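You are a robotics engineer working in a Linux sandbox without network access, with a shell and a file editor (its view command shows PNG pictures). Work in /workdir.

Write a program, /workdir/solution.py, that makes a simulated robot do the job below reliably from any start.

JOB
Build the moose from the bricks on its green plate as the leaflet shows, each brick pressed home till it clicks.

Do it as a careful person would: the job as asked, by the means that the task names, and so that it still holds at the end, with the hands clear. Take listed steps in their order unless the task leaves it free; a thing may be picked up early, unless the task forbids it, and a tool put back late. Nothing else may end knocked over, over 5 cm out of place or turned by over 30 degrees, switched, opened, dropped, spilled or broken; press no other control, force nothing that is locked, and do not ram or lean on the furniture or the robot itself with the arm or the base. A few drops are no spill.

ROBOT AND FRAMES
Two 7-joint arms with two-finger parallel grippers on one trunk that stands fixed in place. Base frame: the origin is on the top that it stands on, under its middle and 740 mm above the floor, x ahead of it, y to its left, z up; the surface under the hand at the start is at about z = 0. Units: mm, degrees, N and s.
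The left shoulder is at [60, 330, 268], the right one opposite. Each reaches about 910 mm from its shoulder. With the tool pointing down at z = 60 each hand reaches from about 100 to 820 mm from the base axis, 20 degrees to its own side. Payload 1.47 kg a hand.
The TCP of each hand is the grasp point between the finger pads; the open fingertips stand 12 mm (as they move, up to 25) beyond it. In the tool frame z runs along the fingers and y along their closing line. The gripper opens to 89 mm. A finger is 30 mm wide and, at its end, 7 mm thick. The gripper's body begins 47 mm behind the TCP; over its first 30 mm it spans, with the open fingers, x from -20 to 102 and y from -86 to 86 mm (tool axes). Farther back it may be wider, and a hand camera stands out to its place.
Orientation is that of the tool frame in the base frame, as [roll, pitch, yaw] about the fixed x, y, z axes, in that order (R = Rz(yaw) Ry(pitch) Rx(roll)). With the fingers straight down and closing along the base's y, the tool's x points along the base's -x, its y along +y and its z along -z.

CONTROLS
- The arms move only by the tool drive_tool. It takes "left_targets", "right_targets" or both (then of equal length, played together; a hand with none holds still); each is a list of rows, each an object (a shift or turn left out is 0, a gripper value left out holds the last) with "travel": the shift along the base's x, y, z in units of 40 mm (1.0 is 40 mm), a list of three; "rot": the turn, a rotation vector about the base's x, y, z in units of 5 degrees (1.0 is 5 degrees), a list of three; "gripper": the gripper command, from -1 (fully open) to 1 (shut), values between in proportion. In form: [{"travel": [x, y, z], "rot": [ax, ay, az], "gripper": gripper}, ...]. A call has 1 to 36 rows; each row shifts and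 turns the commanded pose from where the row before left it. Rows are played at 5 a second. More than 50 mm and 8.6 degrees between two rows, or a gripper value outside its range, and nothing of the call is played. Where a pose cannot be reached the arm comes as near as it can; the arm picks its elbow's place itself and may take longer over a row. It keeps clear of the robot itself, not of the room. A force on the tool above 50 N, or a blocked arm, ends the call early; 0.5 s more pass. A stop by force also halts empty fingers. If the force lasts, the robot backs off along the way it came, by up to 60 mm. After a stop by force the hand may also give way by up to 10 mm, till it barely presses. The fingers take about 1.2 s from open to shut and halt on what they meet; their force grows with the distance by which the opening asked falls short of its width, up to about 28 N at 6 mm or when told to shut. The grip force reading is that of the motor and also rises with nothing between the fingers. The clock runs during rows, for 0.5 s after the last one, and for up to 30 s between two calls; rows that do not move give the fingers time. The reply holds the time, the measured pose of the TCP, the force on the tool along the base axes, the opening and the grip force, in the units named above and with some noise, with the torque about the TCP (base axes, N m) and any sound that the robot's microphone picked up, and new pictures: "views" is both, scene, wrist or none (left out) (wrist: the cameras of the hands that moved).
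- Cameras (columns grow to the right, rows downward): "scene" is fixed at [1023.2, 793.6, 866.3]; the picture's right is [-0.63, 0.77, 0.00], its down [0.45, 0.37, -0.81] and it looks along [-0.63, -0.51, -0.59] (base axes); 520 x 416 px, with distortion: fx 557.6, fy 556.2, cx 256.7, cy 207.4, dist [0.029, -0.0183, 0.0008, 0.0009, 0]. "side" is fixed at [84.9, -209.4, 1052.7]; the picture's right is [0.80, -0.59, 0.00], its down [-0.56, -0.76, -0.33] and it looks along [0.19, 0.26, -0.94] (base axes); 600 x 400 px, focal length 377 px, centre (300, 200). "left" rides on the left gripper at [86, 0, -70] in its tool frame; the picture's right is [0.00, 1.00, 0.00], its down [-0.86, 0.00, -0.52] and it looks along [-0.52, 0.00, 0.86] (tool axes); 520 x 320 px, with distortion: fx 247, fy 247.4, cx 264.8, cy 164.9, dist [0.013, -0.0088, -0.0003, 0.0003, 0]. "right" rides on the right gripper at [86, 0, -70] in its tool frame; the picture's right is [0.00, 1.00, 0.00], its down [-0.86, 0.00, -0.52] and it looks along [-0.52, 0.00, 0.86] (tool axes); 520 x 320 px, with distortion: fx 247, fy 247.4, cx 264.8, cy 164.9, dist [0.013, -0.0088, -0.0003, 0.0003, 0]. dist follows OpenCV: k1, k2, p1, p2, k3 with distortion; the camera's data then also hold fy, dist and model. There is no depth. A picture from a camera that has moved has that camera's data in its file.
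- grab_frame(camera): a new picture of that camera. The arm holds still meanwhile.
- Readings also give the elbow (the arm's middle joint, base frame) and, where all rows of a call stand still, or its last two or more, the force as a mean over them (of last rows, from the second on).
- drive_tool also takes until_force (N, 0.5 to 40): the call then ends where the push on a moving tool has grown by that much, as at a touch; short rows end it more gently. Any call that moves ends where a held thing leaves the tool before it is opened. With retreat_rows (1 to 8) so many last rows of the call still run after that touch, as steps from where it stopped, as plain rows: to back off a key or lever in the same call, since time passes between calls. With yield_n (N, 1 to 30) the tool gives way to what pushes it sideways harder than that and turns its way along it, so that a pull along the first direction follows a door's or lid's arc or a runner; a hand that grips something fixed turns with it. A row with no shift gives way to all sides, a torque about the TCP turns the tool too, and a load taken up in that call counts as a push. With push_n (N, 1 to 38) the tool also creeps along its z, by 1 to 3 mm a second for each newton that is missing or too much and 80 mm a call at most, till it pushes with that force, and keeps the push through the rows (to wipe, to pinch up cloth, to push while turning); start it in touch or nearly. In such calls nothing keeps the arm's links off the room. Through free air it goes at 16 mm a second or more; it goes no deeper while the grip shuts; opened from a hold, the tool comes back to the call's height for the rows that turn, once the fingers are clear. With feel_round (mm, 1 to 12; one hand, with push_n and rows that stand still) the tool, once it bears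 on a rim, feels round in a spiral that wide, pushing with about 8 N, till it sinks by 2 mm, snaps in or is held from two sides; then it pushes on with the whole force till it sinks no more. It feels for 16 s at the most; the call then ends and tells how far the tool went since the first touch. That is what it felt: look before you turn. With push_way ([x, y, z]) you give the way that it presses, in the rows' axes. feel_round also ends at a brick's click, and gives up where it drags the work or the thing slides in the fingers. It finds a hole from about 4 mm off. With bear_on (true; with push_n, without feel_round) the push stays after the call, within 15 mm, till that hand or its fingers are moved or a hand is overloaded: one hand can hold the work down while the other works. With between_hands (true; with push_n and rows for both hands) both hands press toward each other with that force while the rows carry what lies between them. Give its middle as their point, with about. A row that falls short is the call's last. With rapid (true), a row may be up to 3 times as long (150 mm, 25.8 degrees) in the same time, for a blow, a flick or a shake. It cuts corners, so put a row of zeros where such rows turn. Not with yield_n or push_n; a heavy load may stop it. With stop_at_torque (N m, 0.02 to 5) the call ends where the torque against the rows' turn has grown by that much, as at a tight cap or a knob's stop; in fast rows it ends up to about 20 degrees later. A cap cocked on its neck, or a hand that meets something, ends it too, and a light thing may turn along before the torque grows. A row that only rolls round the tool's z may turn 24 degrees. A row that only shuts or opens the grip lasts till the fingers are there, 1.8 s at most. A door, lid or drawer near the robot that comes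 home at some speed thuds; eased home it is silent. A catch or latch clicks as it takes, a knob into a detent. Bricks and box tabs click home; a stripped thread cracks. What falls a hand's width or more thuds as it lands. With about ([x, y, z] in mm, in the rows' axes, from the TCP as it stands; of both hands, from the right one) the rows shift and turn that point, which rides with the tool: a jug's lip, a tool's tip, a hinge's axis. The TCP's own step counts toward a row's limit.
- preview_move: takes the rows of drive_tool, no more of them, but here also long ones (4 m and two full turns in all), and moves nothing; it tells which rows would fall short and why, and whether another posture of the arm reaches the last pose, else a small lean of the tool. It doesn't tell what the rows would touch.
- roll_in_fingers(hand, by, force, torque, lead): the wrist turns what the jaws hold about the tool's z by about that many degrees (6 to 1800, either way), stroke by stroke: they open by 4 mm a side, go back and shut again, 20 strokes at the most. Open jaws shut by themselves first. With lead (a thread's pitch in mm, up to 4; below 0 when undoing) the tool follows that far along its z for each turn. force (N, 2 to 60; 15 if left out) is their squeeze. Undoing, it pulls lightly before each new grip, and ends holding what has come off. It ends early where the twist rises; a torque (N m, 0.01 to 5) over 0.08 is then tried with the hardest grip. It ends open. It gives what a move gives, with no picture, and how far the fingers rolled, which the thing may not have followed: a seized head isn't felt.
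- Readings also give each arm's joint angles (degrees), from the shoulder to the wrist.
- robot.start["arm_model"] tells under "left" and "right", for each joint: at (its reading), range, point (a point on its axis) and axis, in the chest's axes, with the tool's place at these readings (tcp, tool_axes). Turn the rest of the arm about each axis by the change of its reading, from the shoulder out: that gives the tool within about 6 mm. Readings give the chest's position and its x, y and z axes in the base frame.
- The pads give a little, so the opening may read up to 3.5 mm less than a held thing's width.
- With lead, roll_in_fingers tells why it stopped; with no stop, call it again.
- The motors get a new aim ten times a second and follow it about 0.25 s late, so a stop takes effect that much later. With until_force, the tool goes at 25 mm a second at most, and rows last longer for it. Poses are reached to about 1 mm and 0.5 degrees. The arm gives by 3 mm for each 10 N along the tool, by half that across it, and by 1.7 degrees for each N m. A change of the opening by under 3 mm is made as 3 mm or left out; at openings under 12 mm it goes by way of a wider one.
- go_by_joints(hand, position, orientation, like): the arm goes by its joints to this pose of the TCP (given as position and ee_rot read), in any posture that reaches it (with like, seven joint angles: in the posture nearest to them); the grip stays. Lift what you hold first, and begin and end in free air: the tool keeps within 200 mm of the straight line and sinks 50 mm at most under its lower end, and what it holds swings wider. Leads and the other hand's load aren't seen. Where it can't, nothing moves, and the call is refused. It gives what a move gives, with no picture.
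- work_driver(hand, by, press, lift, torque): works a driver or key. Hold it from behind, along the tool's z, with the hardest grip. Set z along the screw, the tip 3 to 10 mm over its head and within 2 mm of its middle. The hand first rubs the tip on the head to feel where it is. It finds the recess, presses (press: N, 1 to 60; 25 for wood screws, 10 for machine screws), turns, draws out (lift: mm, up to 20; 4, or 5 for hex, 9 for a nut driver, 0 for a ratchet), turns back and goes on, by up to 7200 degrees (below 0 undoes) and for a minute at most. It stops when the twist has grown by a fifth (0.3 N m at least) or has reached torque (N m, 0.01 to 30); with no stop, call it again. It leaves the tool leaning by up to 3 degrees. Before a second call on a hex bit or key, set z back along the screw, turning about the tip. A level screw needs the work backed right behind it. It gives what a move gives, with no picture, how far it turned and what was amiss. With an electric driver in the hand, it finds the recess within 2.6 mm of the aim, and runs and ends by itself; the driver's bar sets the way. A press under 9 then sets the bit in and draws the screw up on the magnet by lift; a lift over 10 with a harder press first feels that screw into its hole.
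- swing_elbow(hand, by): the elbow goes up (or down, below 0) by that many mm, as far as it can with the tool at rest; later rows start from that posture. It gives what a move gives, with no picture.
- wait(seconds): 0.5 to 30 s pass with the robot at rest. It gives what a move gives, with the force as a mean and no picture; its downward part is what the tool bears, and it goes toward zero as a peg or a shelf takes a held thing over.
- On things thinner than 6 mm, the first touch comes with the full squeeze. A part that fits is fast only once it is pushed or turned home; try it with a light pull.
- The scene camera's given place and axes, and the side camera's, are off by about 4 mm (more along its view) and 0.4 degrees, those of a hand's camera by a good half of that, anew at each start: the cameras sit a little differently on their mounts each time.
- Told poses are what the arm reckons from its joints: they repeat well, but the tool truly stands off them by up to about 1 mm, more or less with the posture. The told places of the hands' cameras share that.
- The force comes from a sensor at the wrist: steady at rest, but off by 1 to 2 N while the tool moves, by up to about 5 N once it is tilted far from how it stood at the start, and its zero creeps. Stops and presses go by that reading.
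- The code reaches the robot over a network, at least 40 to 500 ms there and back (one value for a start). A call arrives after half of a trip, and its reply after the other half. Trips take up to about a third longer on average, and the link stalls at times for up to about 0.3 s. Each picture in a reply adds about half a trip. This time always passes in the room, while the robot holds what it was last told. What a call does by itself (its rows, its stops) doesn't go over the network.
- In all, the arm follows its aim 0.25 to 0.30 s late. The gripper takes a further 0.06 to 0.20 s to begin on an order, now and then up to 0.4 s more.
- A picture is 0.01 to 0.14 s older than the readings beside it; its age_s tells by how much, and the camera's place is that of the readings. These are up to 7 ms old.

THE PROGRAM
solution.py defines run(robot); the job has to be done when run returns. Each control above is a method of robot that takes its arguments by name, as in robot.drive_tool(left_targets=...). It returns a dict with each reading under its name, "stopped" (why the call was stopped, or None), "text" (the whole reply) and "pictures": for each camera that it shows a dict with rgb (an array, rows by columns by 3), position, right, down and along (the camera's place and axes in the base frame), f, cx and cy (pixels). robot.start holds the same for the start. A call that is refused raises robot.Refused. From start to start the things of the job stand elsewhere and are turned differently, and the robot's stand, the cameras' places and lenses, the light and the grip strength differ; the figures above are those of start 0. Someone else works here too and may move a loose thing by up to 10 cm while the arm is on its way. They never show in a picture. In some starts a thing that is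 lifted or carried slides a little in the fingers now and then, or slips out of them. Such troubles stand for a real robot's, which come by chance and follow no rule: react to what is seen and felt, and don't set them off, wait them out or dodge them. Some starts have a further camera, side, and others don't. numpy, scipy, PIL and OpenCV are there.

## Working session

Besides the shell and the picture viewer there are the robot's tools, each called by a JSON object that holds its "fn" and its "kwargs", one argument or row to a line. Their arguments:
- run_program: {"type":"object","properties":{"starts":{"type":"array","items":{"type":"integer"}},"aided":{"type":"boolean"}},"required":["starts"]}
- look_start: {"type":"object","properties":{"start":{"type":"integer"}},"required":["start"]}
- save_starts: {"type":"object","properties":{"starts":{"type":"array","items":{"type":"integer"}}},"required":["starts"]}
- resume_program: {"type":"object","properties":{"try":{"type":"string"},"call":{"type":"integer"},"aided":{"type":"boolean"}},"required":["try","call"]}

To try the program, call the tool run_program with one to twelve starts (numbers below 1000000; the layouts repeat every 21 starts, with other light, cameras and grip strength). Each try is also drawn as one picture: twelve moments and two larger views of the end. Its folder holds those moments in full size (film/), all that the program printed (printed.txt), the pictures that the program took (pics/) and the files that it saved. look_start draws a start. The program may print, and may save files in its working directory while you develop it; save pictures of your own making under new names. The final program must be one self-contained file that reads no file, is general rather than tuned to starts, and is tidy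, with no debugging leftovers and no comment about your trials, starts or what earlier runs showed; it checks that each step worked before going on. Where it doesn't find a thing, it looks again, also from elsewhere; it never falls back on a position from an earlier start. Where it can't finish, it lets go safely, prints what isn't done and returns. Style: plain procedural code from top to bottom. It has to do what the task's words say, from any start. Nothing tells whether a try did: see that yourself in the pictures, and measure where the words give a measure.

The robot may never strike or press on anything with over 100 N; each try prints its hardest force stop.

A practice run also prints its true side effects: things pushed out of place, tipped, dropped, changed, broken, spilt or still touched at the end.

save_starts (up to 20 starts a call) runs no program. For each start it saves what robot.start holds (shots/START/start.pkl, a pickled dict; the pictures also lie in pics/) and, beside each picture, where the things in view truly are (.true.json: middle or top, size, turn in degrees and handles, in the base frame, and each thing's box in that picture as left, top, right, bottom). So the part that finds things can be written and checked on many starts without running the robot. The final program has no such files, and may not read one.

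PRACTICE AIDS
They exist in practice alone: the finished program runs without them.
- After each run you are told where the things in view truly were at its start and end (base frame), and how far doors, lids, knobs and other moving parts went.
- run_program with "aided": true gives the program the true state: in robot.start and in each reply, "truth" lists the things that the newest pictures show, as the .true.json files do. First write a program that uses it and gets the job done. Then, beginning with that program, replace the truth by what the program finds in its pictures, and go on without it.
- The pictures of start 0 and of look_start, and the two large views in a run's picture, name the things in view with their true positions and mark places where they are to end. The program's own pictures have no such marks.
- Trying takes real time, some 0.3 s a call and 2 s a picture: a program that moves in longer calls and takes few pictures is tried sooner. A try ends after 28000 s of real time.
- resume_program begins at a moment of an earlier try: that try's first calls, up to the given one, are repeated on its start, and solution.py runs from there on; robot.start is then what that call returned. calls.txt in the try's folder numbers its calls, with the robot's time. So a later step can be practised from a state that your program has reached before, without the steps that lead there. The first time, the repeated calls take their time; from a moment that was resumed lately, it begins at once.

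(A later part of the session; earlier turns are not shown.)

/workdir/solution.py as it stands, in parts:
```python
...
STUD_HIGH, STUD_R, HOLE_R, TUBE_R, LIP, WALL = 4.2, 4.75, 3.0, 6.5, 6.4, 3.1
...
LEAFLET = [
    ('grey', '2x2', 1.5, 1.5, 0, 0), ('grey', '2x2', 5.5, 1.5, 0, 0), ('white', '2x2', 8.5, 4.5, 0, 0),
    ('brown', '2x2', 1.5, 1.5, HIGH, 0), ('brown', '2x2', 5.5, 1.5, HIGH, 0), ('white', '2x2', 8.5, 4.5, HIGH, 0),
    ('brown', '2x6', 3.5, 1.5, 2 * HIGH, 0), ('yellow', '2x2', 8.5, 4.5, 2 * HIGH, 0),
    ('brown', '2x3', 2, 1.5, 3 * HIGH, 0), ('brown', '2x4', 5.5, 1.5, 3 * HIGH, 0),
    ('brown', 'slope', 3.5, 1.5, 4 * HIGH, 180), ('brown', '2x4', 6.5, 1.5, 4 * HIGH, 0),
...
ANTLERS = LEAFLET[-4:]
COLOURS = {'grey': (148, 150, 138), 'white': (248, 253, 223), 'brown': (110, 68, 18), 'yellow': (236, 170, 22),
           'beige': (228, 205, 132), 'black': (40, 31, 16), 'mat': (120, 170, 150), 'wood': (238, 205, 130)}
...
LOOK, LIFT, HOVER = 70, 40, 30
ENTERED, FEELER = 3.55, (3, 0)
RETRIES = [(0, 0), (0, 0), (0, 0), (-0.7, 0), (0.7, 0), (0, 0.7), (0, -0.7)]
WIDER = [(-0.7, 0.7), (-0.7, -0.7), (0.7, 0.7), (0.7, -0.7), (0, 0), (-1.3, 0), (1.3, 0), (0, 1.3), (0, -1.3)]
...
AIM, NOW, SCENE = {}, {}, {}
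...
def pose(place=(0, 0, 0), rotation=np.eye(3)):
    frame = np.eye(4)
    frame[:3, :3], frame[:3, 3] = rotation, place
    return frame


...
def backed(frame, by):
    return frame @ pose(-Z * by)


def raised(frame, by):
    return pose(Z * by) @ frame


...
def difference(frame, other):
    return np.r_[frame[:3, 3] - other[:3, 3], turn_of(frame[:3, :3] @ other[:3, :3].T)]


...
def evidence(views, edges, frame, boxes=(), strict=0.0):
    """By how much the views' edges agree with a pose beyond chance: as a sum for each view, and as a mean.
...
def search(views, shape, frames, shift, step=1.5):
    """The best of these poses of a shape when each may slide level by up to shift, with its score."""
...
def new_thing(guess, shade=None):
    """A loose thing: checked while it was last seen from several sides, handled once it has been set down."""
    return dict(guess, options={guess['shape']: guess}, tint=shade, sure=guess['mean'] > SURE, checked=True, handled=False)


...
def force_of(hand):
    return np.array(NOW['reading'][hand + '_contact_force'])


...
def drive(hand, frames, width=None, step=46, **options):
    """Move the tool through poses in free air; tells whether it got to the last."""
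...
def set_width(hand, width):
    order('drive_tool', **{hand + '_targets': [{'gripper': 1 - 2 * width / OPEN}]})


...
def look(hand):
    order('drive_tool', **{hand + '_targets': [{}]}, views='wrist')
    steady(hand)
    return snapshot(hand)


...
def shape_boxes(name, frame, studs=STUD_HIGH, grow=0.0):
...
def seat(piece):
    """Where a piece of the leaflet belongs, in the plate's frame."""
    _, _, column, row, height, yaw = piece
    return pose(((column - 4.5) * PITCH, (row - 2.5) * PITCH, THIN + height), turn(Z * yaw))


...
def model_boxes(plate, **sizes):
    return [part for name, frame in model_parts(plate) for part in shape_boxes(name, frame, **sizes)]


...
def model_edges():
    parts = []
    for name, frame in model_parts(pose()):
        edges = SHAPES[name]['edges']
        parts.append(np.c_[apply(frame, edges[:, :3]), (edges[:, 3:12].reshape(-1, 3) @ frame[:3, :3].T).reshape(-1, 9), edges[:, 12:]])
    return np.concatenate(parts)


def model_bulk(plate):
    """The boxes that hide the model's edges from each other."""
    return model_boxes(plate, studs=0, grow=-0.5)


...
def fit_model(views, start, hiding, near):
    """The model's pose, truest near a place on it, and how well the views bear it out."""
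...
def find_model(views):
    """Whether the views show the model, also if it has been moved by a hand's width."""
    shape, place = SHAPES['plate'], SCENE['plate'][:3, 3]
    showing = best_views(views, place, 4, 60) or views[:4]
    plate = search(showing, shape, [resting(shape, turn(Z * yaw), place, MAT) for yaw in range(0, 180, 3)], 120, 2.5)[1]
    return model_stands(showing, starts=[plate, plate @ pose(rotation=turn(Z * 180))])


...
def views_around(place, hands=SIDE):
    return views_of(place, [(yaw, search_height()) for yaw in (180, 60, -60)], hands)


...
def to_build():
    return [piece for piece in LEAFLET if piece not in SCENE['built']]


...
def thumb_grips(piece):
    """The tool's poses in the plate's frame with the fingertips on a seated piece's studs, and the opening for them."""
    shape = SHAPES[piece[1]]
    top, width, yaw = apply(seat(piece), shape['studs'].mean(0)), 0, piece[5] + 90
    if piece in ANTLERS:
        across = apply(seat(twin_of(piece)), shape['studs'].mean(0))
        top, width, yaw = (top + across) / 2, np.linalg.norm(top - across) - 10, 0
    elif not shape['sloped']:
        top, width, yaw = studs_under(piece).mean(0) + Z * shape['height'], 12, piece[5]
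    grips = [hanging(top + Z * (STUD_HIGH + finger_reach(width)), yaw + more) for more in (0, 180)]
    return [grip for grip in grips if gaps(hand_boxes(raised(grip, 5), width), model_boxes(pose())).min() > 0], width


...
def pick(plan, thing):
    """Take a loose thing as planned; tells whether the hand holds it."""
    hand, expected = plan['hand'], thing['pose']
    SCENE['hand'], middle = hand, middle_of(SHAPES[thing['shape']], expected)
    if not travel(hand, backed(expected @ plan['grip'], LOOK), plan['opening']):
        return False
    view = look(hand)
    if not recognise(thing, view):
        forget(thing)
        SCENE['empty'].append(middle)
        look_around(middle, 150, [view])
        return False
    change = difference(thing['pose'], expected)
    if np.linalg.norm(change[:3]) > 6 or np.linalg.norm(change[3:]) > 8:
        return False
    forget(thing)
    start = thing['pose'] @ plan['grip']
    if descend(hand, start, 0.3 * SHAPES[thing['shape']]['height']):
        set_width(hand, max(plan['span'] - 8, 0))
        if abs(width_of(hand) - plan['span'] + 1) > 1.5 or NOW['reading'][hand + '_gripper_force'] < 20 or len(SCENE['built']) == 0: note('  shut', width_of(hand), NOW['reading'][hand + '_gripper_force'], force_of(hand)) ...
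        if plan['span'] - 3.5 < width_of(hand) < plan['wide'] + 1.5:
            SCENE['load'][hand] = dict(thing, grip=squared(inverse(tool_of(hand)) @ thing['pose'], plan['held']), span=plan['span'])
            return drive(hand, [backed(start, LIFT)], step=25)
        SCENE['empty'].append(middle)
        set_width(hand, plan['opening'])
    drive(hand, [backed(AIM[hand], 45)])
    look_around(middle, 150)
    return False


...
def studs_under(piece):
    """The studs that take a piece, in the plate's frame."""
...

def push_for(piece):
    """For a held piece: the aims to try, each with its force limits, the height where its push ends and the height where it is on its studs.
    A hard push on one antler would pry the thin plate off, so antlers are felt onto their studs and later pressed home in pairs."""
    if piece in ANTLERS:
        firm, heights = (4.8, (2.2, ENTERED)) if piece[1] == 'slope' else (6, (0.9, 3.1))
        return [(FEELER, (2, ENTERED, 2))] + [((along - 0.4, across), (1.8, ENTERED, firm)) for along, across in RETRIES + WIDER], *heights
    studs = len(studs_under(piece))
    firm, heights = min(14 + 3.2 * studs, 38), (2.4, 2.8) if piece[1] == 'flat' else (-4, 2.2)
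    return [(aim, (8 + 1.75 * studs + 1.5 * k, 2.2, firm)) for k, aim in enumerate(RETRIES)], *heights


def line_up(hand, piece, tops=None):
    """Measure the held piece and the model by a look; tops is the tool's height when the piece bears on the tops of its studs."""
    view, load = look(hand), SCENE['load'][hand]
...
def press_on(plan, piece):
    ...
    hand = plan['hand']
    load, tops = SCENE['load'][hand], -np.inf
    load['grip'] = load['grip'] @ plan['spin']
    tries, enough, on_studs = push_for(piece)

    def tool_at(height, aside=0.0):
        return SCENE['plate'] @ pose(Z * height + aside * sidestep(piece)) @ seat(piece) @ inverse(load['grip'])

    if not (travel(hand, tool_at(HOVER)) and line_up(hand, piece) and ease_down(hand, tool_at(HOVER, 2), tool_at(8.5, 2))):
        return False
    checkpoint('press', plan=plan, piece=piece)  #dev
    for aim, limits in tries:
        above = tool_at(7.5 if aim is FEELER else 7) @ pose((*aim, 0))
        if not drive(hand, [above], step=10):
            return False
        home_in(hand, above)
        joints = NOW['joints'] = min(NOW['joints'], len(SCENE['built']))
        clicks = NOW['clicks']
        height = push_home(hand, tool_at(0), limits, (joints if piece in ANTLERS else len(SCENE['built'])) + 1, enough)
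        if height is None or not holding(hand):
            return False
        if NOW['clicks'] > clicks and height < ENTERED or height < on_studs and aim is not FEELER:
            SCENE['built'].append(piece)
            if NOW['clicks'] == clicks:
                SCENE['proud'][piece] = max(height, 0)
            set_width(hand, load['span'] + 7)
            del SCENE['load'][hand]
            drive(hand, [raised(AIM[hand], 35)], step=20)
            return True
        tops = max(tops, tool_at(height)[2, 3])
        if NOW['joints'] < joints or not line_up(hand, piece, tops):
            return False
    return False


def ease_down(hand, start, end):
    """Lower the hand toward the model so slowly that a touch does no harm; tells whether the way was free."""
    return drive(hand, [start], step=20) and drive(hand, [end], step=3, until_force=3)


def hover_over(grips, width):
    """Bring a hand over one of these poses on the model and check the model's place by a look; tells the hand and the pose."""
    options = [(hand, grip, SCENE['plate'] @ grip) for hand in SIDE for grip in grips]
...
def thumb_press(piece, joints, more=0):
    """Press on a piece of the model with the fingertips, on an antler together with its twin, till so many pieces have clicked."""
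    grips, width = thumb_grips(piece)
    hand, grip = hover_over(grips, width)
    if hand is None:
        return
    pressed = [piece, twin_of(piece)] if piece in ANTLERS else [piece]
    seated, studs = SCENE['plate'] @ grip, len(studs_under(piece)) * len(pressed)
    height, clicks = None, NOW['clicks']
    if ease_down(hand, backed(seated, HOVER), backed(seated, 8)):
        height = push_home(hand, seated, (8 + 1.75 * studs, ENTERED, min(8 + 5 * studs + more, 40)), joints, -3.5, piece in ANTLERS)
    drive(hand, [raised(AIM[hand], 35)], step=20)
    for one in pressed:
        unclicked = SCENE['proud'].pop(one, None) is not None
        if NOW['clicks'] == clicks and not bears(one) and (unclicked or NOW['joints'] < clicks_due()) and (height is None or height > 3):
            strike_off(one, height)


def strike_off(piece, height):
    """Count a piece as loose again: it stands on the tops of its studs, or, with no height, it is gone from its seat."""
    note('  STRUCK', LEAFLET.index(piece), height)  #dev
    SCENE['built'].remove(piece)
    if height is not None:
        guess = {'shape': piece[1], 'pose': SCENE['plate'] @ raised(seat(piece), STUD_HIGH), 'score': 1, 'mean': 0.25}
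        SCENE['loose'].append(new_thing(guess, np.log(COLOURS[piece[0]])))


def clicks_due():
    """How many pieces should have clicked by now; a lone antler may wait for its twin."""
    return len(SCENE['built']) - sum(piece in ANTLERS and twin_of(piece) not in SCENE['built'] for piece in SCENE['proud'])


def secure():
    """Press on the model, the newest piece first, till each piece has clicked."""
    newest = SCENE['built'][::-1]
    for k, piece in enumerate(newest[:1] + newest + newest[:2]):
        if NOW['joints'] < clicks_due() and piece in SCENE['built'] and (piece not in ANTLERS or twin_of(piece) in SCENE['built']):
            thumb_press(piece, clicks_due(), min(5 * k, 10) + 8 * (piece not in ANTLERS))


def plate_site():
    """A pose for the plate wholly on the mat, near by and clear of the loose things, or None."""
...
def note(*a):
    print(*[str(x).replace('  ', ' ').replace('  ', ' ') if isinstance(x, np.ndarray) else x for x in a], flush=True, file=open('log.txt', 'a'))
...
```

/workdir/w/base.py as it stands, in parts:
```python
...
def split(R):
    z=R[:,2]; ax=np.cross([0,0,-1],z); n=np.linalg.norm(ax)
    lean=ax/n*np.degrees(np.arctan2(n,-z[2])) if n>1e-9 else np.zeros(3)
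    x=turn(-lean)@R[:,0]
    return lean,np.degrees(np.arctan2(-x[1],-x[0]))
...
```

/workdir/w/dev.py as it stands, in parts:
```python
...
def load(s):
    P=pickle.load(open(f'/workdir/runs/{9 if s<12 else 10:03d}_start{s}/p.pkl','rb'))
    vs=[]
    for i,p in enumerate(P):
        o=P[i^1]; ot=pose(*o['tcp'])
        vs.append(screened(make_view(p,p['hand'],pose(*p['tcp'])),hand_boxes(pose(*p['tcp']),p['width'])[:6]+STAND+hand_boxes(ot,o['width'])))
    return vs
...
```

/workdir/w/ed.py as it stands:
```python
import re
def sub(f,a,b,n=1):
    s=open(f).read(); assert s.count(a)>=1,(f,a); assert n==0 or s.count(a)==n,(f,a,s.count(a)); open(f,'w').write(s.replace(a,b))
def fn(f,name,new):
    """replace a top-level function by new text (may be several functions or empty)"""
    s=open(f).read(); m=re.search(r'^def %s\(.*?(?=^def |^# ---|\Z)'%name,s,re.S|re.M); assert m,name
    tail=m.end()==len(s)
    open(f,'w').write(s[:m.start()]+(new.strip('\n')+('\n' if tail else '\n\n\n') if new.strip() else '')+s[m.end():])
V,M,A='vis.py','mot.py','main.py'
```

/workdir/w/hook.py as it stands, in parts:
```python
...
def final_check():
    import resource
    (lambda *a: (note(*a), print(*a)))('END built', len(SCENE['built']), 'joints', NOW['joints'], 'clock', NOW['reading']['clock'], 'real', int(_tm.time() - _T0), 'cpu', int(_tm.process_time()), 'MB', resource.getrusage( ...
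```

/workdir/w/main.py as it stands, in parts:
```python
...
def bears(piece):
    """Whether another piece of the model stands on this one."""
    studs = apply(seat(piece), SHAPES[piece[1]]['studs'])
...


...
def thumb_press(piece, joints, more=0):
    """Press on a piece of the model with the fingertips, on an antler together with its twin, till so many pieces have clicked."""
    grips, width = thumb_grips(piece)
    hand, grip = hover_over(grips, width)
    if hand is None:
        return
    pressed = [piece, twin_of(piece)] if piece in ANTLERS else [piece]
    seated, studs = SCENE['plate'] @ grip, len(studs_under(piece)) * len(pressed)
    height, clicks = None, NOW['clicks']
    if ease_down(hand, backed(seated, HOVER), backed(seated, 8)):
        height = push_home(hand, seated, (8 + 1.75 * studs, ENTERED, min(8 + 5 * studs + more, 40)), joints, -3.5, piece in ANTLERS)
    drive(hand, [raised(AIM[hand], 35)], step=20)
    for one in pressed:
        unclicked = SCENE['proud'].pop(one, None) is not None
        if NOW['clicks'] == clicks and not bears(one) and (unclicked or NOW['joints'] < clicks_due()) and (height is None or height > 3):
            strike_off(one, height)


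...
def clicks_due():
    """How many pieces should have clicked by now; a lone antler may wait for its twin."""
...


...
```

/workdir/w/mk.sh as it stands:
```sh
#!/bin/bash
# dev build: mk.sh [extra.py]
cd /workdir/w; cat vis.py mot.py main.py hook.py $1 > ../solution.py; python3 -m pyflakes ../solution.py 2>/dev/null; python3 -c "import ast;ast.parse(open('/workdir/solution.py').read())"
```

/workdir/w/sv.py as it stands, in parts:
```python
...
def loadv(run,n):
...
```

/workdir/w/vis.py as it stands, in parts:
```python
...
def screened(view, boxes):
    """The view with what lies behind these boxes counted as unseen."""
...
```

```bash
cd /workdir/w; cat > e5.py <<'EOF'
from ed import *
fn(A,'push_for','''
def push_for(piece):
    """For a held piece: the aims to try, each with its force limits, the height where its push ends and the height where it is on its studs.
    A hard push on one antler would pry the thin plate off, so antlers are felt onto their studs and later pressed home in pairs.
    Beside the thin plate the fingertips meet the studs of the nose, so it too is only set on its studs at first."""
    feeler = [(FEELER, (2, ENTERED, 2))]
    if piece in ANTLERS:
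        firm, heights = (4.8, (2.2, ENTERED)) if piece[1] == 'slope' else (6, (0.9, 3.1))
        return feeler + [((along - 1.1, across - 0.2), (1.8, ENTERED, firm)) for along, across in RETRIES + WIDER], *heights
    studs = len(studs_under(piece))
    tries = [((along - 0.5, across), (8 + 1.75 * studs + 1.5 * k, 2.2, min(14 + 3.2 * studs, 38))) for k, (along, across) in enumerate(RETRIES)]
    return (feeler + tries, 2.2, ENTERED) if piece[1] == 'flat' else (tries, -4, 2.2)
''')
sub(A,'''            SCENE['built'].append(piece)
            if NOW['clicks'] == clicks:
                SCENE['proud'][piece] = max(height, 0)
            set_width(hand, load['span'] + 7)
            del SCENE['load'][hand]
            drive(hand, [raised(AIM[hand], 35)], step=20)
            return True
        tops = max(tops, tool_at(height)[2, 3])
        if NOW['joints'] < joints or not line_up(hand, piece, tops):
            return False
    return False
''','''            let_go(hand, piece, height if NOW['clicks'] == clicks else None)
            return True
        tops = max(tops, tool_at(height)[2, 3])
        if NOW['joints'] < joints:
            break
        if not line_up(hand, piece, tops):
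            return False
    return not lift_off(hand, piece)


def let_go(hand, piece, height):
    """Leave the held piece on its studs; one that hasn't clicked yet stands at a height over its seat."""
    SCENE['built'].append(piece)
    if height is not None:
        SCENE['proud'][piece] = max(height, 0)
    set_width(hand, SCENE['load'].pop(hand)['span'] + 7)
    drive(hand, [backed(AIM[hand], 35)], step=20)


def lift_off(hand, piece):
    """Lift the held piece a little off its seat; tells whether it came free. If the model comes along, both are set down again."""
    low = AIM[hand]
    drive(hand, [raised(low, 16)], step=4)
    view = look(hand)
    hiding = shape_boxes(piece[1], view['tool'] @ SCENE['load'][hand]['grip'], grow=0.5)
    standing = fit_model([view], SCENE['plate'], hiding, None)[1] > 0.07
    note('  lift off', '%.2f' % fit_model([view], SCENE['plate'], hiding, None)[1], force_of(hand))  #dev
    if standing or drive(hand, [raised(low, -3)], step=2, until_force=4):
        return True
    let_go(hand, piece, 2.5)
    return False
''')
fn(A,'ease_down','''
def ease_down(hand, start, end):
    """Lower the hand toward the model so slowly that a touch does no harm; tells whether the way was free."""
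    if drive(hand, [start], step=20):
        drive(hand, [end], step=3, until_force=3)
    return np.linalg.norm(difference(AIM[hand], end)[:3]) < 1.5
''')
sub(A,"model_boxes(pose())).min() > 0], width","model_boxes(pose())).min() > 1.5], width")
fn(A,'strike_off','''
def strike_off(piece, height):
    """Count a piece as loose again: it stands on the tops of its studs, or, with no height, a look shows it gone from its seat."""
    note('  STRIKE', LEAFLET.index(piece), height)  #dev
    if height is not None:
        guess = {'shape': piece[1], 'pose': SCENE['plate'] @ raised(seat(piece), STUD_HIGH), 'score': 1, 'mean': 0.25}
        SCENE['loose'].append(new_thing(guess, np.log(COLOURS[piece[0]])))
        SCENE['built'].remove(piece)
        return
    views, built, scores = views_around(SCENE['plate'][:3, 3]), SCENE['built'], []
    if views and find_model(views):
        for SCENE['built'] in (built, [other for other in built if other != piece]):
            scores.append(evidence(views, model_edges(), SCENE['plate'], model_bulk(SCENE['plate']))[0])
        note('  with and without', np.round(scores))  #dev
        if scores[0] > scores[1] + 4:
            SCENE['built'] = built


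def seated_as(thing):
    """The piece of the leaflet at whose seat a loose thing stands, or None."""
    return next((piece for piece in to_build() if piece[1] == thing['shape'] and thing['pose'][2, 2] > 0.98
                 and np.linalg.norm(difference(thing['pose'], SCENE['plate'] @ seat(piece))[:3]) < 7), None)
''')
sub(A,'''            return drive(hand, [backed(start, LIFT)], step=25)
''','''            if seated_as(thing) and not lift_off(hand, seated_as(thing)):
                secure()
                return False
            return drive(hand, [backed(start, LIFT)], step=25)
''')
EOF
python3 e5.py; ./mk.sh; cat sv.py; cat > t49.py <<'EOF'
from sv import *
import solution as S, glob, re
S.note=lambda *a: None
SCENE.update(proud={})
for n in range(1,20):
    SCENE['built']=LEAFLET[:n]
    print(n-1,[k for k,p in enumerate(LEAFLET[:n]) if thumb_grips(p)[0]])
for run in ['023_start60','023_start97']:
    L=open('../runs/%s/log.txt'%run).read().split('\n'); out=[]
    for a,b in zip(L,L[1:]):
        if a.startswith('  load') and b.startswith('  model'):
            k=int(re.search(r' v(\d+)',b).group(1)); view=loadv(run,k)[0]; load=SCENE['load'][view['hand']]
            hid=shape_boxes(load['shape'],view['tool']@load['grip'],grow=.5)
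            m0=fit_model([view],SCENE['plate'],hid,None)
            v2=dict(view,told=raised(view['told'],16),tool=raised(view['tool'],16)); hid=shape_boxes(load['shape'],v2['tool']@load['grip'],grow=.5)
            out.append('%d: %.2f/%.2f'%(len(SCENE['built']),m0[1],fit_model([v2],m0[0],hid,None)[1]))
    print(run,out)
EOF
python3 t49.py
```

```text
# show stored views with overlays: sv.py run_dir n1 n2 ...
import sys,pickle; sys.path.insert(0,'/workdir')
from solution import *
def loadv(run,n):
    d=pickle.load(open(f'/workdir/runs/{run}/v/{n:03d}.pkl','rb')); MOUNT.update(d['MOUNT']); SCENE.update({'proud':{},'empty':[]},**d['SCENE']); [(t.setdefault('sure', True), t.setdefault('handled', False)) for t in SCENE['loose']]
    return screened(make_view(d['pic'],d['hand'],d['tool']),d['blockers']+hand_boxes(d['tool'],d['width'])[:6]),d
def draw(view,items=(),z=2,gamma=.6,crop=None):
    im=cv2.resize(((view['rgb'][...,::-1]/255)**gamma*255).astype(np.uint8),None,fx=z,fy=z,interpolation=cv2.INTER_CUBIC)
    for edges,frame,boxes,col in items:
        for u in (outline(view,edges,frame,boxes)[1]+.5)*z-.5: cv2.circle(im,(int(round(u[0]*16)),int(round(u[1]*16))),12,col,-1,cv2.LINE_AA,4)
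    return im if crop is None else im[crop[1]*z:crop[3]*z,crop[0]*z:crop[2]*z]
def grid(ims,n):
    ims=ims+[ims[0]*0]*(-len(ims)%n)
    cv2.imwrite('/workdir/w/a.png',np.vstack([np.hstack(ims[i:i+n]) for i in range(0,len(ims),n)]))
if __name__=='__main__':
    ims=[]
    for n in sys.argv[2:]:
        v,d=loadv(sys.argv[1],int(n.rstrip('o')))
        items=[]
        if n.endswith('o'):
            items=[(model_edges(),SCENE['plate'],model_boxes(SCENE['plate'],studs=0,grow=-.5),(255,0,255))]
            items+=[(SHAPES[t['shape']]['edges'],t['pose'],(),(0,255,255)) for t in SCENE['loose']]
            items+=[(SHAPES[l['shape']]['edges'],v['tool']@l['grip'],(),(255,255,0)) for h,l in SCENE['load'].items() if h==v['hand']]
        ims.append(draw(v,items,z=2,crop=(90,20,430,320)))
    grid(ims,2)
0 [0]
1 [0, 1]
2 [0, 1, 2]
3 [1, 2, 3]
4 [2, 3, 4]
5 [3, 4, 5]
6 [5, 6]
7 [6, 7]
8 [7, 8]
9 [7, 8, 9]
10 [7, 10]
11 [7, 10, 11]
12 [7, 12]
13 [7, 12, 13]
14 [7, 14]
15 [7, 14, 15]
16 [7, 14, 15, 16]
17 [7, 14, 17]
18 [14, 17, 18]
023_start60 ['0: 0.55/-0.03', '1: 0.50/-0.07', '1: 0.49/-0.09', '2: 0.54/0.00', '3: 0.51/-0.06', '4: 0.45/-0.07', '5: 0.47/-0.02', '6: 0.43/0.06', '7: 0.39/0.00', '8: 0.28/-0.01', '9: 0.38/0.13', '10: 0.28/0.04', '11: 0.40/0.11', '12: 0.32/-0.02', '13: 0.38/0.02', '14: 0.27/0.00', '15: 0.18/-0.11', '15: 0.20/-0.12', '16: 0.30/-0.05', '16: 0.31/-0.05', '17: 0.24/-0.10', '17: 0.28/-0.09', '17: 0.27/-0.09', '18: 0.34/0.11', '18: 0.32/0.08']
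023_start97 ['0: 0.56/-0.07', '1: 0.50/-0.08', '1: 0.50/-0.09', '2: 0.54/-0.01', '3: 0.52/-0.06', '4: 0.47/-0.07', '5: 0.53/0.07', '6: 0.45/0.06', '7: 0.44/-0.01', '8: 0.28/-0.11', '9: 0.44/0.12', '10: 0.28/0.03', '11: 0.41/0.08', '12: 0.41/0.14', '13: 0.35/0.05', '14: 0.25/-0.05', '15: 0.39/0.13', '15: 0.36/0.02', '16: 0.39/0.13', '16: 0.37/-0.05', '17: 0.28/0.00', '17: 0.28/-0.01', '17: 0.29/0.00', '17: 0.28/0.01', '17: 0.29/0.02', '18: 0.35/0.09', '18: 0.36/-0.04']
```

```bash
cd /workdir/w; cat > e6.py <<'EOF'
from ed import *
fn(A,'lift_off','''
def lift_off(hand, piece):
    """Lift the held piece a little off its seat; tells whether it came free. If the model comes along, both are set down again."""
    low, lift = AIM[hand], 11
    drive(hand, [raised(low, lift)], step=4)
    view = look(hand)
    view = screened(view, shape_boxes(piece[1], view['tool'] @ SCENE['load'][hand]['grip']))
    standing, lifted = (fit_model([dict(view, told=raised(view['told'], -by))], SCENE['plate'], (), None)[1] for by in (0, lift))
    note('  lift off', '%.2f %.2f' % (standing, lifted), force_of(hand))  #dev
    if standing > max(lifted, 0.07) or drive(hand, [raised(low, -3)], step=2, until_force=4):
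        return True
    let_go(hand, piece, 2.5)
    return False
''')
sub(A,'''        if NOW['clicks'] == clicks and not bears(one) and (unclicked or NOW['joints'] < clicks_due()) and (height is None or height > 3):
            strike_off(one, height)''','''        if NOW['clicks'] == clicks and not bears(one) and (unclicked or NOW['joints'] < clicks_due()) and (height is None or height > 3):
            strike_off(one, height if unclicked or (height or 9) < 5.5 else None)''')
EOF
python3 e6.py; ./mk.sh; sed -i 's/,16)/,11)/g; /^for n in range/,+2d' t49.py; python3 t49.py
cat > x1.py <<'EOF'

_push_for = push_for
def push_for(piece):
    tries, enough, on = _push_for(piece)
    if LEAFLET.index(piece) in (0, 2, 3) and piece not in NOW.setdefault('forced', []):
        NOW['forced'].append(piece)
        return [(aim, (9, 2.2, 9)) for aim, _ in tries[:1]], 2.6, -9
    return tries, enough, on
_secure = secure
def secure():
    if len(SCENE['built']) == 4 and 'struck' not in NOW and LEAFLET[3] in SCENE['proud']:
        NOW['struck'] = 1; SCENE['proud'].pop(LEAFLET[3]); strike_off(LEAFLET[3], 4)
    _secure()
_next = next_step
def next_step():
    if len(SCENE['built']) == 5:
        final_check(); raise SystemExit
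    return _next()
EOF
./mk.sh x1.py
```

```text
023_start60 ['0: 0.55/-0.03', '1: 0.50/0.03', '1: 0.49/-0.06', '2: 0.54/0.07', '3: 0.51/-0.01', '4: 0.45/-0.01', '5: 0.47/0.40', '6: 0.43/0.33', '7: 0.39/0.34', '8: 0.28/0.10', '9: 0.38/0.29', '10: 0.28/0.18', '11: 0.40/0.28', '12: 0.32/0.09', '13: 0.38/0.32', '14: 0.27/0.21', '15: 0.18/-0.02', '15: 0.20/-0.05', '16: 0.30/0.16', '16: 0.31/0.10', '17: 0.24/0.17', '17: 0.28/0.04', '17: 0.27/0.13', '18: 0.34/0.27', '18: 0.32/0.19']
023_start97 ['0: 0.56/-0.05', '1: 0.50/-0.05', '1: 0.50/-0.07', '2: 0.54/0.12', '3: 0.52/-0.08', '4: 0.47/-0.02', '5: 0.53/0.08', '6: 0.45/0.38', '7: 0.44/0.13', '8: 0.28/0.13', '9: 0.44/0.34', '10: 0.28/0.19', '11: 0.41/0.27', '12: 0.41/0.31', '13: 0.35/0.10', '14: 0.25/0.09', '15: 0.39/0.37', '15: 0.36/0.35', '16: 0.39/0.36', '16: 0.37/0.36', '17: 0.28/0.19', '17: 0.28/0.14', '17: 0.29/0.15', '17: 0.28/0.14', '17: 0.29/0.15', '18: 0.35/0.32', '18: 0.36/0.27']
```

```bash
cd /workdir/w; sed -i 's/low, lift = AIM\[hand\], 11/low, lift = AIM[hand], 17/' main.py; ./mk.sh x1.py
```

```text
(no output)
```

{"fn": "run_program", "kwargs": {
  "starts": [60,97],
  "aided": true
}}

```text
start 60: the program ran to its end; ended at 465 s after 256 calls; force stops 0; side effects: none; picture: runs/024_start60/film.png
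truly, at the start (base frame, mm): green base plate middle [325.0, -49.0, 14.0], turned 110.0 degrees; grey two-by-two brick middle [213.0, 68.0, 21.0], turned 165.0 degrees; grey two-by-two brick middle [60.0, -181.0, 12.0], turned 127.0 degrees; white two-by-two brick middle [447.0, -220.0, 21.0], turned -111.0 degrees; brown two-by-two brick middle [457.0, 26.0, 21.0], turned 30.0 degrees; brown two-by-two brick middle [119.0, -62.0, 12.0], turned 172.0 degrees; white two-by-two brick middle [374.0, 168.0, 21.0], turned -175.0 degrees; brown two-by-six brick middle [80.0, 72.0, 12.0], turned 98.0 degrees; yellow two-by-two brick middle [253.0, 346.0, 21.0], turned -168.0 degrees; brown two-by-three brick middle [227.0, 204.0, 21.0], turned -72.0 degrees; brown two-by-four brick middle [183.0, -5.0, 18.0], turned -166.0 degrees; brown two-by-two sloped brick middle [461.0, 322.0, 21.0], turned -16.0 degrees; brown two-by-four brick middle [457.0, -341.0, 21.0], turned -54.0 degrees; brown two-by-two brick middle [208.0, -102.0, 21.0], turned -7.0 degrees; black two-by-three sloped brick middle [378.0, -355.0, 21.0], turned -177.0 degrees; beige two-by-six building plate middle [208.0, -417.0, 14.0], turned -19.0 degrees
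truly, at the end (base frame, mm): green base plate middle [327.0, -49.0, 14.0], turned 110.0 degrees; grey two-by-two brick middle [358.0, -88.0, 27.0], turned 110.0 degrees; grey two-by-two brick middle [337.0, -28.0, 27.0], turned -160.0 degrees; white two-by-two brick middle [478.0, -154.0, 21.0], turned -114.0 degrees; brown two-by-two brick middle [337.0, -28.0, 46.0], turned 20.0 degrees; brown two-by-two brick middle [119.0, -62.0, 12.0], turned 172.0 degrees; white two-by-two brick middle [275.0, 1.0, 27.0], turned 110.0 degrees; brown two-by-six brick middle [80.0, 72.0, 12.0], turned 98.0 degrees; yellow two-by-two brick middle [253.0, 346.0, 21.0], turned -168.0 degrees; brown two-by-three brick middle [227.0, 204.0, 21.0], turned -72.0 degrees; brown two-by-four brick middle [183.0, -5.0, 18.0], turned -166.0 degrees; brown two-by-two sloped brick middle [461.0, 322.0, 21.0], turned -16.0 degrees; brown two-by-four brick middle [457.0, -341.0, 21.0], turned -54.0 degrees; brown two-by-two brick middle [358.0, -88.0, 46.0], turned 20.0 degrees; black two-by-three sloped brick middle [378.0, -355.0, 21.0], turned -177.0 degrees; beige two-by-six building plate middle [208.0, -417.0, 14.0], turned -19.0 degrees
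END built 5 joints 5 clock 465.1 real 1149 cpu 69 MB 266

start 97: the program ran to its end; ended at 412 s after 256 calls; force stops 0; side effects: none; picture: runs/024_start97/film.png
truly, at the start (base frame, mm): green base plate middle [348.0, -73.0, 14.0], turned 91.0 degrees; grey two-by-two brick middle [106.0, 53.0, 12.0], turned -55.0 degrees; grey two-by-two brick middle [254.0, -345.0, 21.0], turned -18.0 degrees; white two-by-two brick middle [375.0, -225.0, 21.0], turned 6.0 degrees; brown two-by-two brick middle [406.0, 56.0, 21.0], turned 108.0 degrees; brown two-by-two brick middle [280.0, -417.0, 21.0], turned 159.0 degrees; white two-by-two brick middle [448.0, 175.0, 21.0], turned 98.0 degrees; brown two-by-six brick middle [26.0, 209.0, 12.0], turned 6.0 degrees; yellow two-by-two brick middle [217.0, -136.0, 21.0], turned 90.0 degrees; brown two-by-three brick middle [349.0, 317.0, 21.0], turned -52.0 degrees; brown two-by-four brick middle [76.0, -152.0, 12.0], turned 24.0 degrees; brown two-by-two sloped brick middle [417.0, 324.0, 21.0], turned 57.0 degrees; brown two-by-four brick middle [456.0, -334.0, 21.0], turned 177.0 degrees; brown two-by-two brick middle [157.0, 144.0, 12.0], turned 163.0 degrees; black two-by-three sloped brick middle [423.0, -412.0, 21.0], turned 103.0 degrees; beige two-by-six building plate middle [193.0, -73.0, 13.0], turned 156.0 degrees
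truly, at the end (base frame, mm): green base plate middle [349.0, -73.0, 14.0], turned 92.0 degrees; grey two-by-two brick middle [366.0, -120.0, 27.0], turned -88.0 degrees; grey two-by-two brick middle [364.0, -56.0, 27.0], turned 2.0 degrees; white two-by-two brick middle [315.0, -10.0, 27.0], turned 2.0 degrees; brown two-by-two brick middle [366.0, -120.0, 47.0], turned 92.0 degrees; brown two-by-two brick middle [334.0, -355.0, 21.0], turned 164.0 degrees; white two-by-two brick middle [448.0, 175.0, 21.0], turned 98.0 degrees; brown two-by-six brick middle [26.0, 209.0, 12.0], turned 6.0 degrees; yellow two-by-two brick middle [217.0, -136.0, 21.0], turned 90.0 degrees; brown two-by-three brick middle [349.0, 317.0, 21.0], turned -52.0 degrees; brown two-by-four brick middle [76.0, -152.0, 12.0], turned 24.0 degrees; brown two-by-two sloped brick middle [417.0, 324.0, 21.0], turned 57.0 degrees; brown two-by-four brick middle [456.0, -334.0, 21.0], turned 177.0 degrees; brown two-by-two brick middle [364.0, -56.0, 46.0], turned 92.0 degrees; black two-by-three sloped brick middle [423.0, -412.0, 21.0], turned 103.0 degrees; beige two-by-six building plate middle [193.0, -73.0, 13.0], turned 156.0 degrees
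END built 5 joints 5 clock 412.3 real 917 cpu 68 MB 266
```

```bash
cd /workdir/runs; for d in 024_*; do echo == $d; grep -vE "^  (seen|load|model|loose|bearing)" $d/log.txt | cut -c1-170; done
```

```text
== 024_start60
gauged (np.float64(303.0516364744431), np.float64(0.3841452685018043))
plate [325.1 -49.1 9. ] v35 err [0.1, -0.1, 0.3] -0.0 8 [[-0.8, 0.7, 0.3, -0.0, 0.1, 0.1], [0.3, 1.2, -3.5, -0.2, 0.0, -0.0]]
0 grey 2x2 [213. 68. 9.] right -2.0 t 112.6 270
  shut 31.7 24.4 [ 0. -0.1 0.2]
  push 3.1/3.0 2.0/7.9 at [-0.6 -0. ] drift [ 0.3 -0.2] [-1.7 -0.4]
  lift off -0.04 0.57 [ 0.2 -0.2 -0.8]
  stopped right stopped in row 10 (right hand): the force on the tool changed by as much as was asked; the [ 0.3 0.1 2.7 0.1 -0.1 -0. ]
  push 1.9/3 -0.1/8 CLICK at [-0.1 -0.5] drift [-0.1 -0.4] [-1.3 -2. ]
   no l [511 -90 32 -53 0 0 0] 0 row 12: meet the other arm; short by 79.0 mm and 18.0 d
   no l [511 -90 32 37 0 0 0] 0 row 12: meet the other arm; short by 78.0 mm and 13.0 d
   no l [511 -90 32 127 0 0 0] 0 row 12: meet the other arm; short by 79.0 mm and 7.0 de
   no l [ 511 -90 32 -143 0 0 0] 0 row 13: meet the other arm; short by 79.0 mm and 24.0 d
1 grey 2x2 [ 60. -181. 0.] None t 204.8 447
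   no l [478 -84 30 -59 -9 12 0] 0 row 15: meet the other arm; short by 45.0 mm and 14.0 d
   no l [511 -90 28 -53 0 0 0] 0 row 12: meet the other arm; short by 79.0 mm and 18.0 d
  move 2x2 left [452 -79 31 -65 -18 24 0] 0 [ 339. -254. 40.] 204.8
1 grey 2x2 [ 345. -265. 9.] right -1.5 t 248.5 532
  push 2.8/9 0.8/9 0.3/15 CLICK at [-0.2 -0.1] drift [0.2 0.3] [-0.3 -0.7]
2 white 2x2 [374. 168. 9.] left -1.6 t 286.6 627
  push 2.8/3.6 1.7/9.5 at [-0.9 0.1] drift [-0.2 -0.3] [-2.8 0.7]
  lift off -0.15 0.52 [ 0. -0.4 -0.4]
  stopped left stopped in row 10 (left hand): the force on the tool changed by as much as was asked; the  [ 0.1 0. 2.9 -0.1 -0.1 -0. ]
  push 1.6/5 0.2/10 CLICK at [-0.2 0.6] drift [0. 0.5] [-1.8 1.3]
3 brown 2x2 [ 208. -102. 9.] left -1.1 t 342.4 783
  push 4.1/4.4 4.1/8.1 at [-1.3 0. ] drift [-0.5 0.1] [-0.8 2.3]
  lift off 0.35 -0.19 [ 0.3 -0.3 -0.1]
3 brown 2x2 [ 345. -266. 9.] right -1.6 t 395.1 921
  push 4.3/12 4.3/13 4.3/16 at [-0.2 0.1] drift [0. 0.3] [-1.2 -1.3]
  push 3.4/7 0.4/9 CLICK at [-0.7 0.3] drift [ 0. -0.2] [ 0.7 -1.2]
4 brown 2x2 [458. 26. 9.] right -1.8 t 431.5 1037
  push 4.5/11 4.5/15 at [-0.5 -0. ] drift [0. 0.5] [-1.7 -1.4]
  push 3.0/7 0.7/9 0.0/15 CLICK at [-0.6 0.4] drift [-0.2 -0.2] [-2.2 -2.5]
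END built 5 joints 5 clock 465.1 real 1149 cpu 69 MB 266
== 024_start97
gauged (np.float64(260.04177806532067), np.float64(0.3831533099518858))
plate [348.6 -72.9 9. ] v35 err [0.6, 0.1, 0.3] 0.5 8 [[1.8, -1.3, 0.5, 0.1, -0.1, -0.1], [0.1, -0.7, -0.6, 0.1, 0.2, -0.2]]
0 grey 2x2 [106. 52. 0.] right -1.0 t 97.5 233
  shut 31.6 24.5 [-0.5 -0.1 0.5]
  push 3.3/4.3 3.0/6.7 2.1/7.7 at [-0.4 0.1] drift [ 0.2 -0.6] [-1.5 -0.6]
  lift off -0.07 0.59 [ 0.3 0. -0.5]
  stopped right stopped in row 10 (right hand): the force on the tool changed by as much as was asked; the [-0.4 -0.1 3. 0. -0. 0.1]
  push 2.1/4 0.4/8 CLICK at [-1.1 0. ] drift [-0.2 -0.6] [-1.8 -0.8]
1 grey 2x2 [ 254. -345. 9.] right -1.1 t 174.2 355
  push 2.9/8 1.4/9 0.2/14 CLICK at [-0.1 -0.4] drift [0.4 0.2] [ 0.8 -0.1]
  unwind right [138.7, -26.4, -96.9, 138.7, -39.1, 45.0, 69.1]
2 white 2x2 [ 376. -225. 9.] right -2.4 t 211.0 455
  shut 23.8 0.1 [-0.1 0.3 0.2]
2 white 2x2 [ 344. -279. 9.] right -2.1 t 238.8 499
  shut 31.6 19.6 [-0.2 0. 0.7]
  push 4.7/5.6 4.7/10.6 at [-1. -0.2] drift [0. 0.] [-2.9 -2.2]
  lift off 0.55 -0.03 [-0.1 0.1 0.2]
2 white 2x2 [345. 125. 9.] left -1.5 t 285.4 606
  shut 31.6 19.8 [0.1 0.2 0.3]
  push 2.4/6 0.3/8 -0.2/13 CLICK at [-0.4 0.2] drift [-0.4 0. ] [-1.1 0.8]
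3 brown 2x2 [ 280. -417. 9.] right -1.0 t 321.5 691
  shut 31.6 19.5 [0.1 0.2 0.6]
  stopped right stopped in row 5 (right hand): the held thing left the tool; the commanded pose is now the [ 2.3 -151.1 -16.1 -0.3 -0. -9.8]
  LOST [ 368. -271. 110.]
3 brown 2x2 [406. 56. 9.] right -2.1 t 349.5 747
  push 4.6/9 4.6/13 4.6/13 at [-0.5 -0.4] drift [-0.5 0.2] [-2.2 -0.3]
  push 2.8/9 0.2/10 CLICK at [-0.5 0.1] drift [-0.2 0.6] [-2.1 0.6]
4 brown 2x2 [156. 143. 0.] right -1.4 t 385.8 847
  push 3.1/9 2.2/11 0.6/12 0.3/19 CLICK at [-0.7 -0.5] drift [-0.5 0.6] [-2.4 0.2]
END built 5 joints 5 clock 412.3 real 917 cpu 68 MB 266
```

```bash
cd /workdir/w; cat > fin.py <<'EOF'
import re,ast
out=[]
for l in ''.join(open('/workdir/w/'+f).read() for f in ('vis.py','mot.py','main.py')).split('\n'):
    m=re.match(r'(\s*).*#dev: (.*)$',l)
    if m: out.append(m.group(1)+m.group(2))
    elif not l.endswith('#dev'): out.append(l)
s='\n'.join(out); ast.parse(s); assert '#dev' not in s and 'note(' not in s
open('/workdir/solution.py','w').write(s); print(len(out),'lines, longest',max(map(len,out)))
EOF
python3 fin.py; python3 -m pyflakes ../solution.py; ./mk.sh
```

```text
1922 lines, longest 150
python3.13: No module named pyflakes
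```

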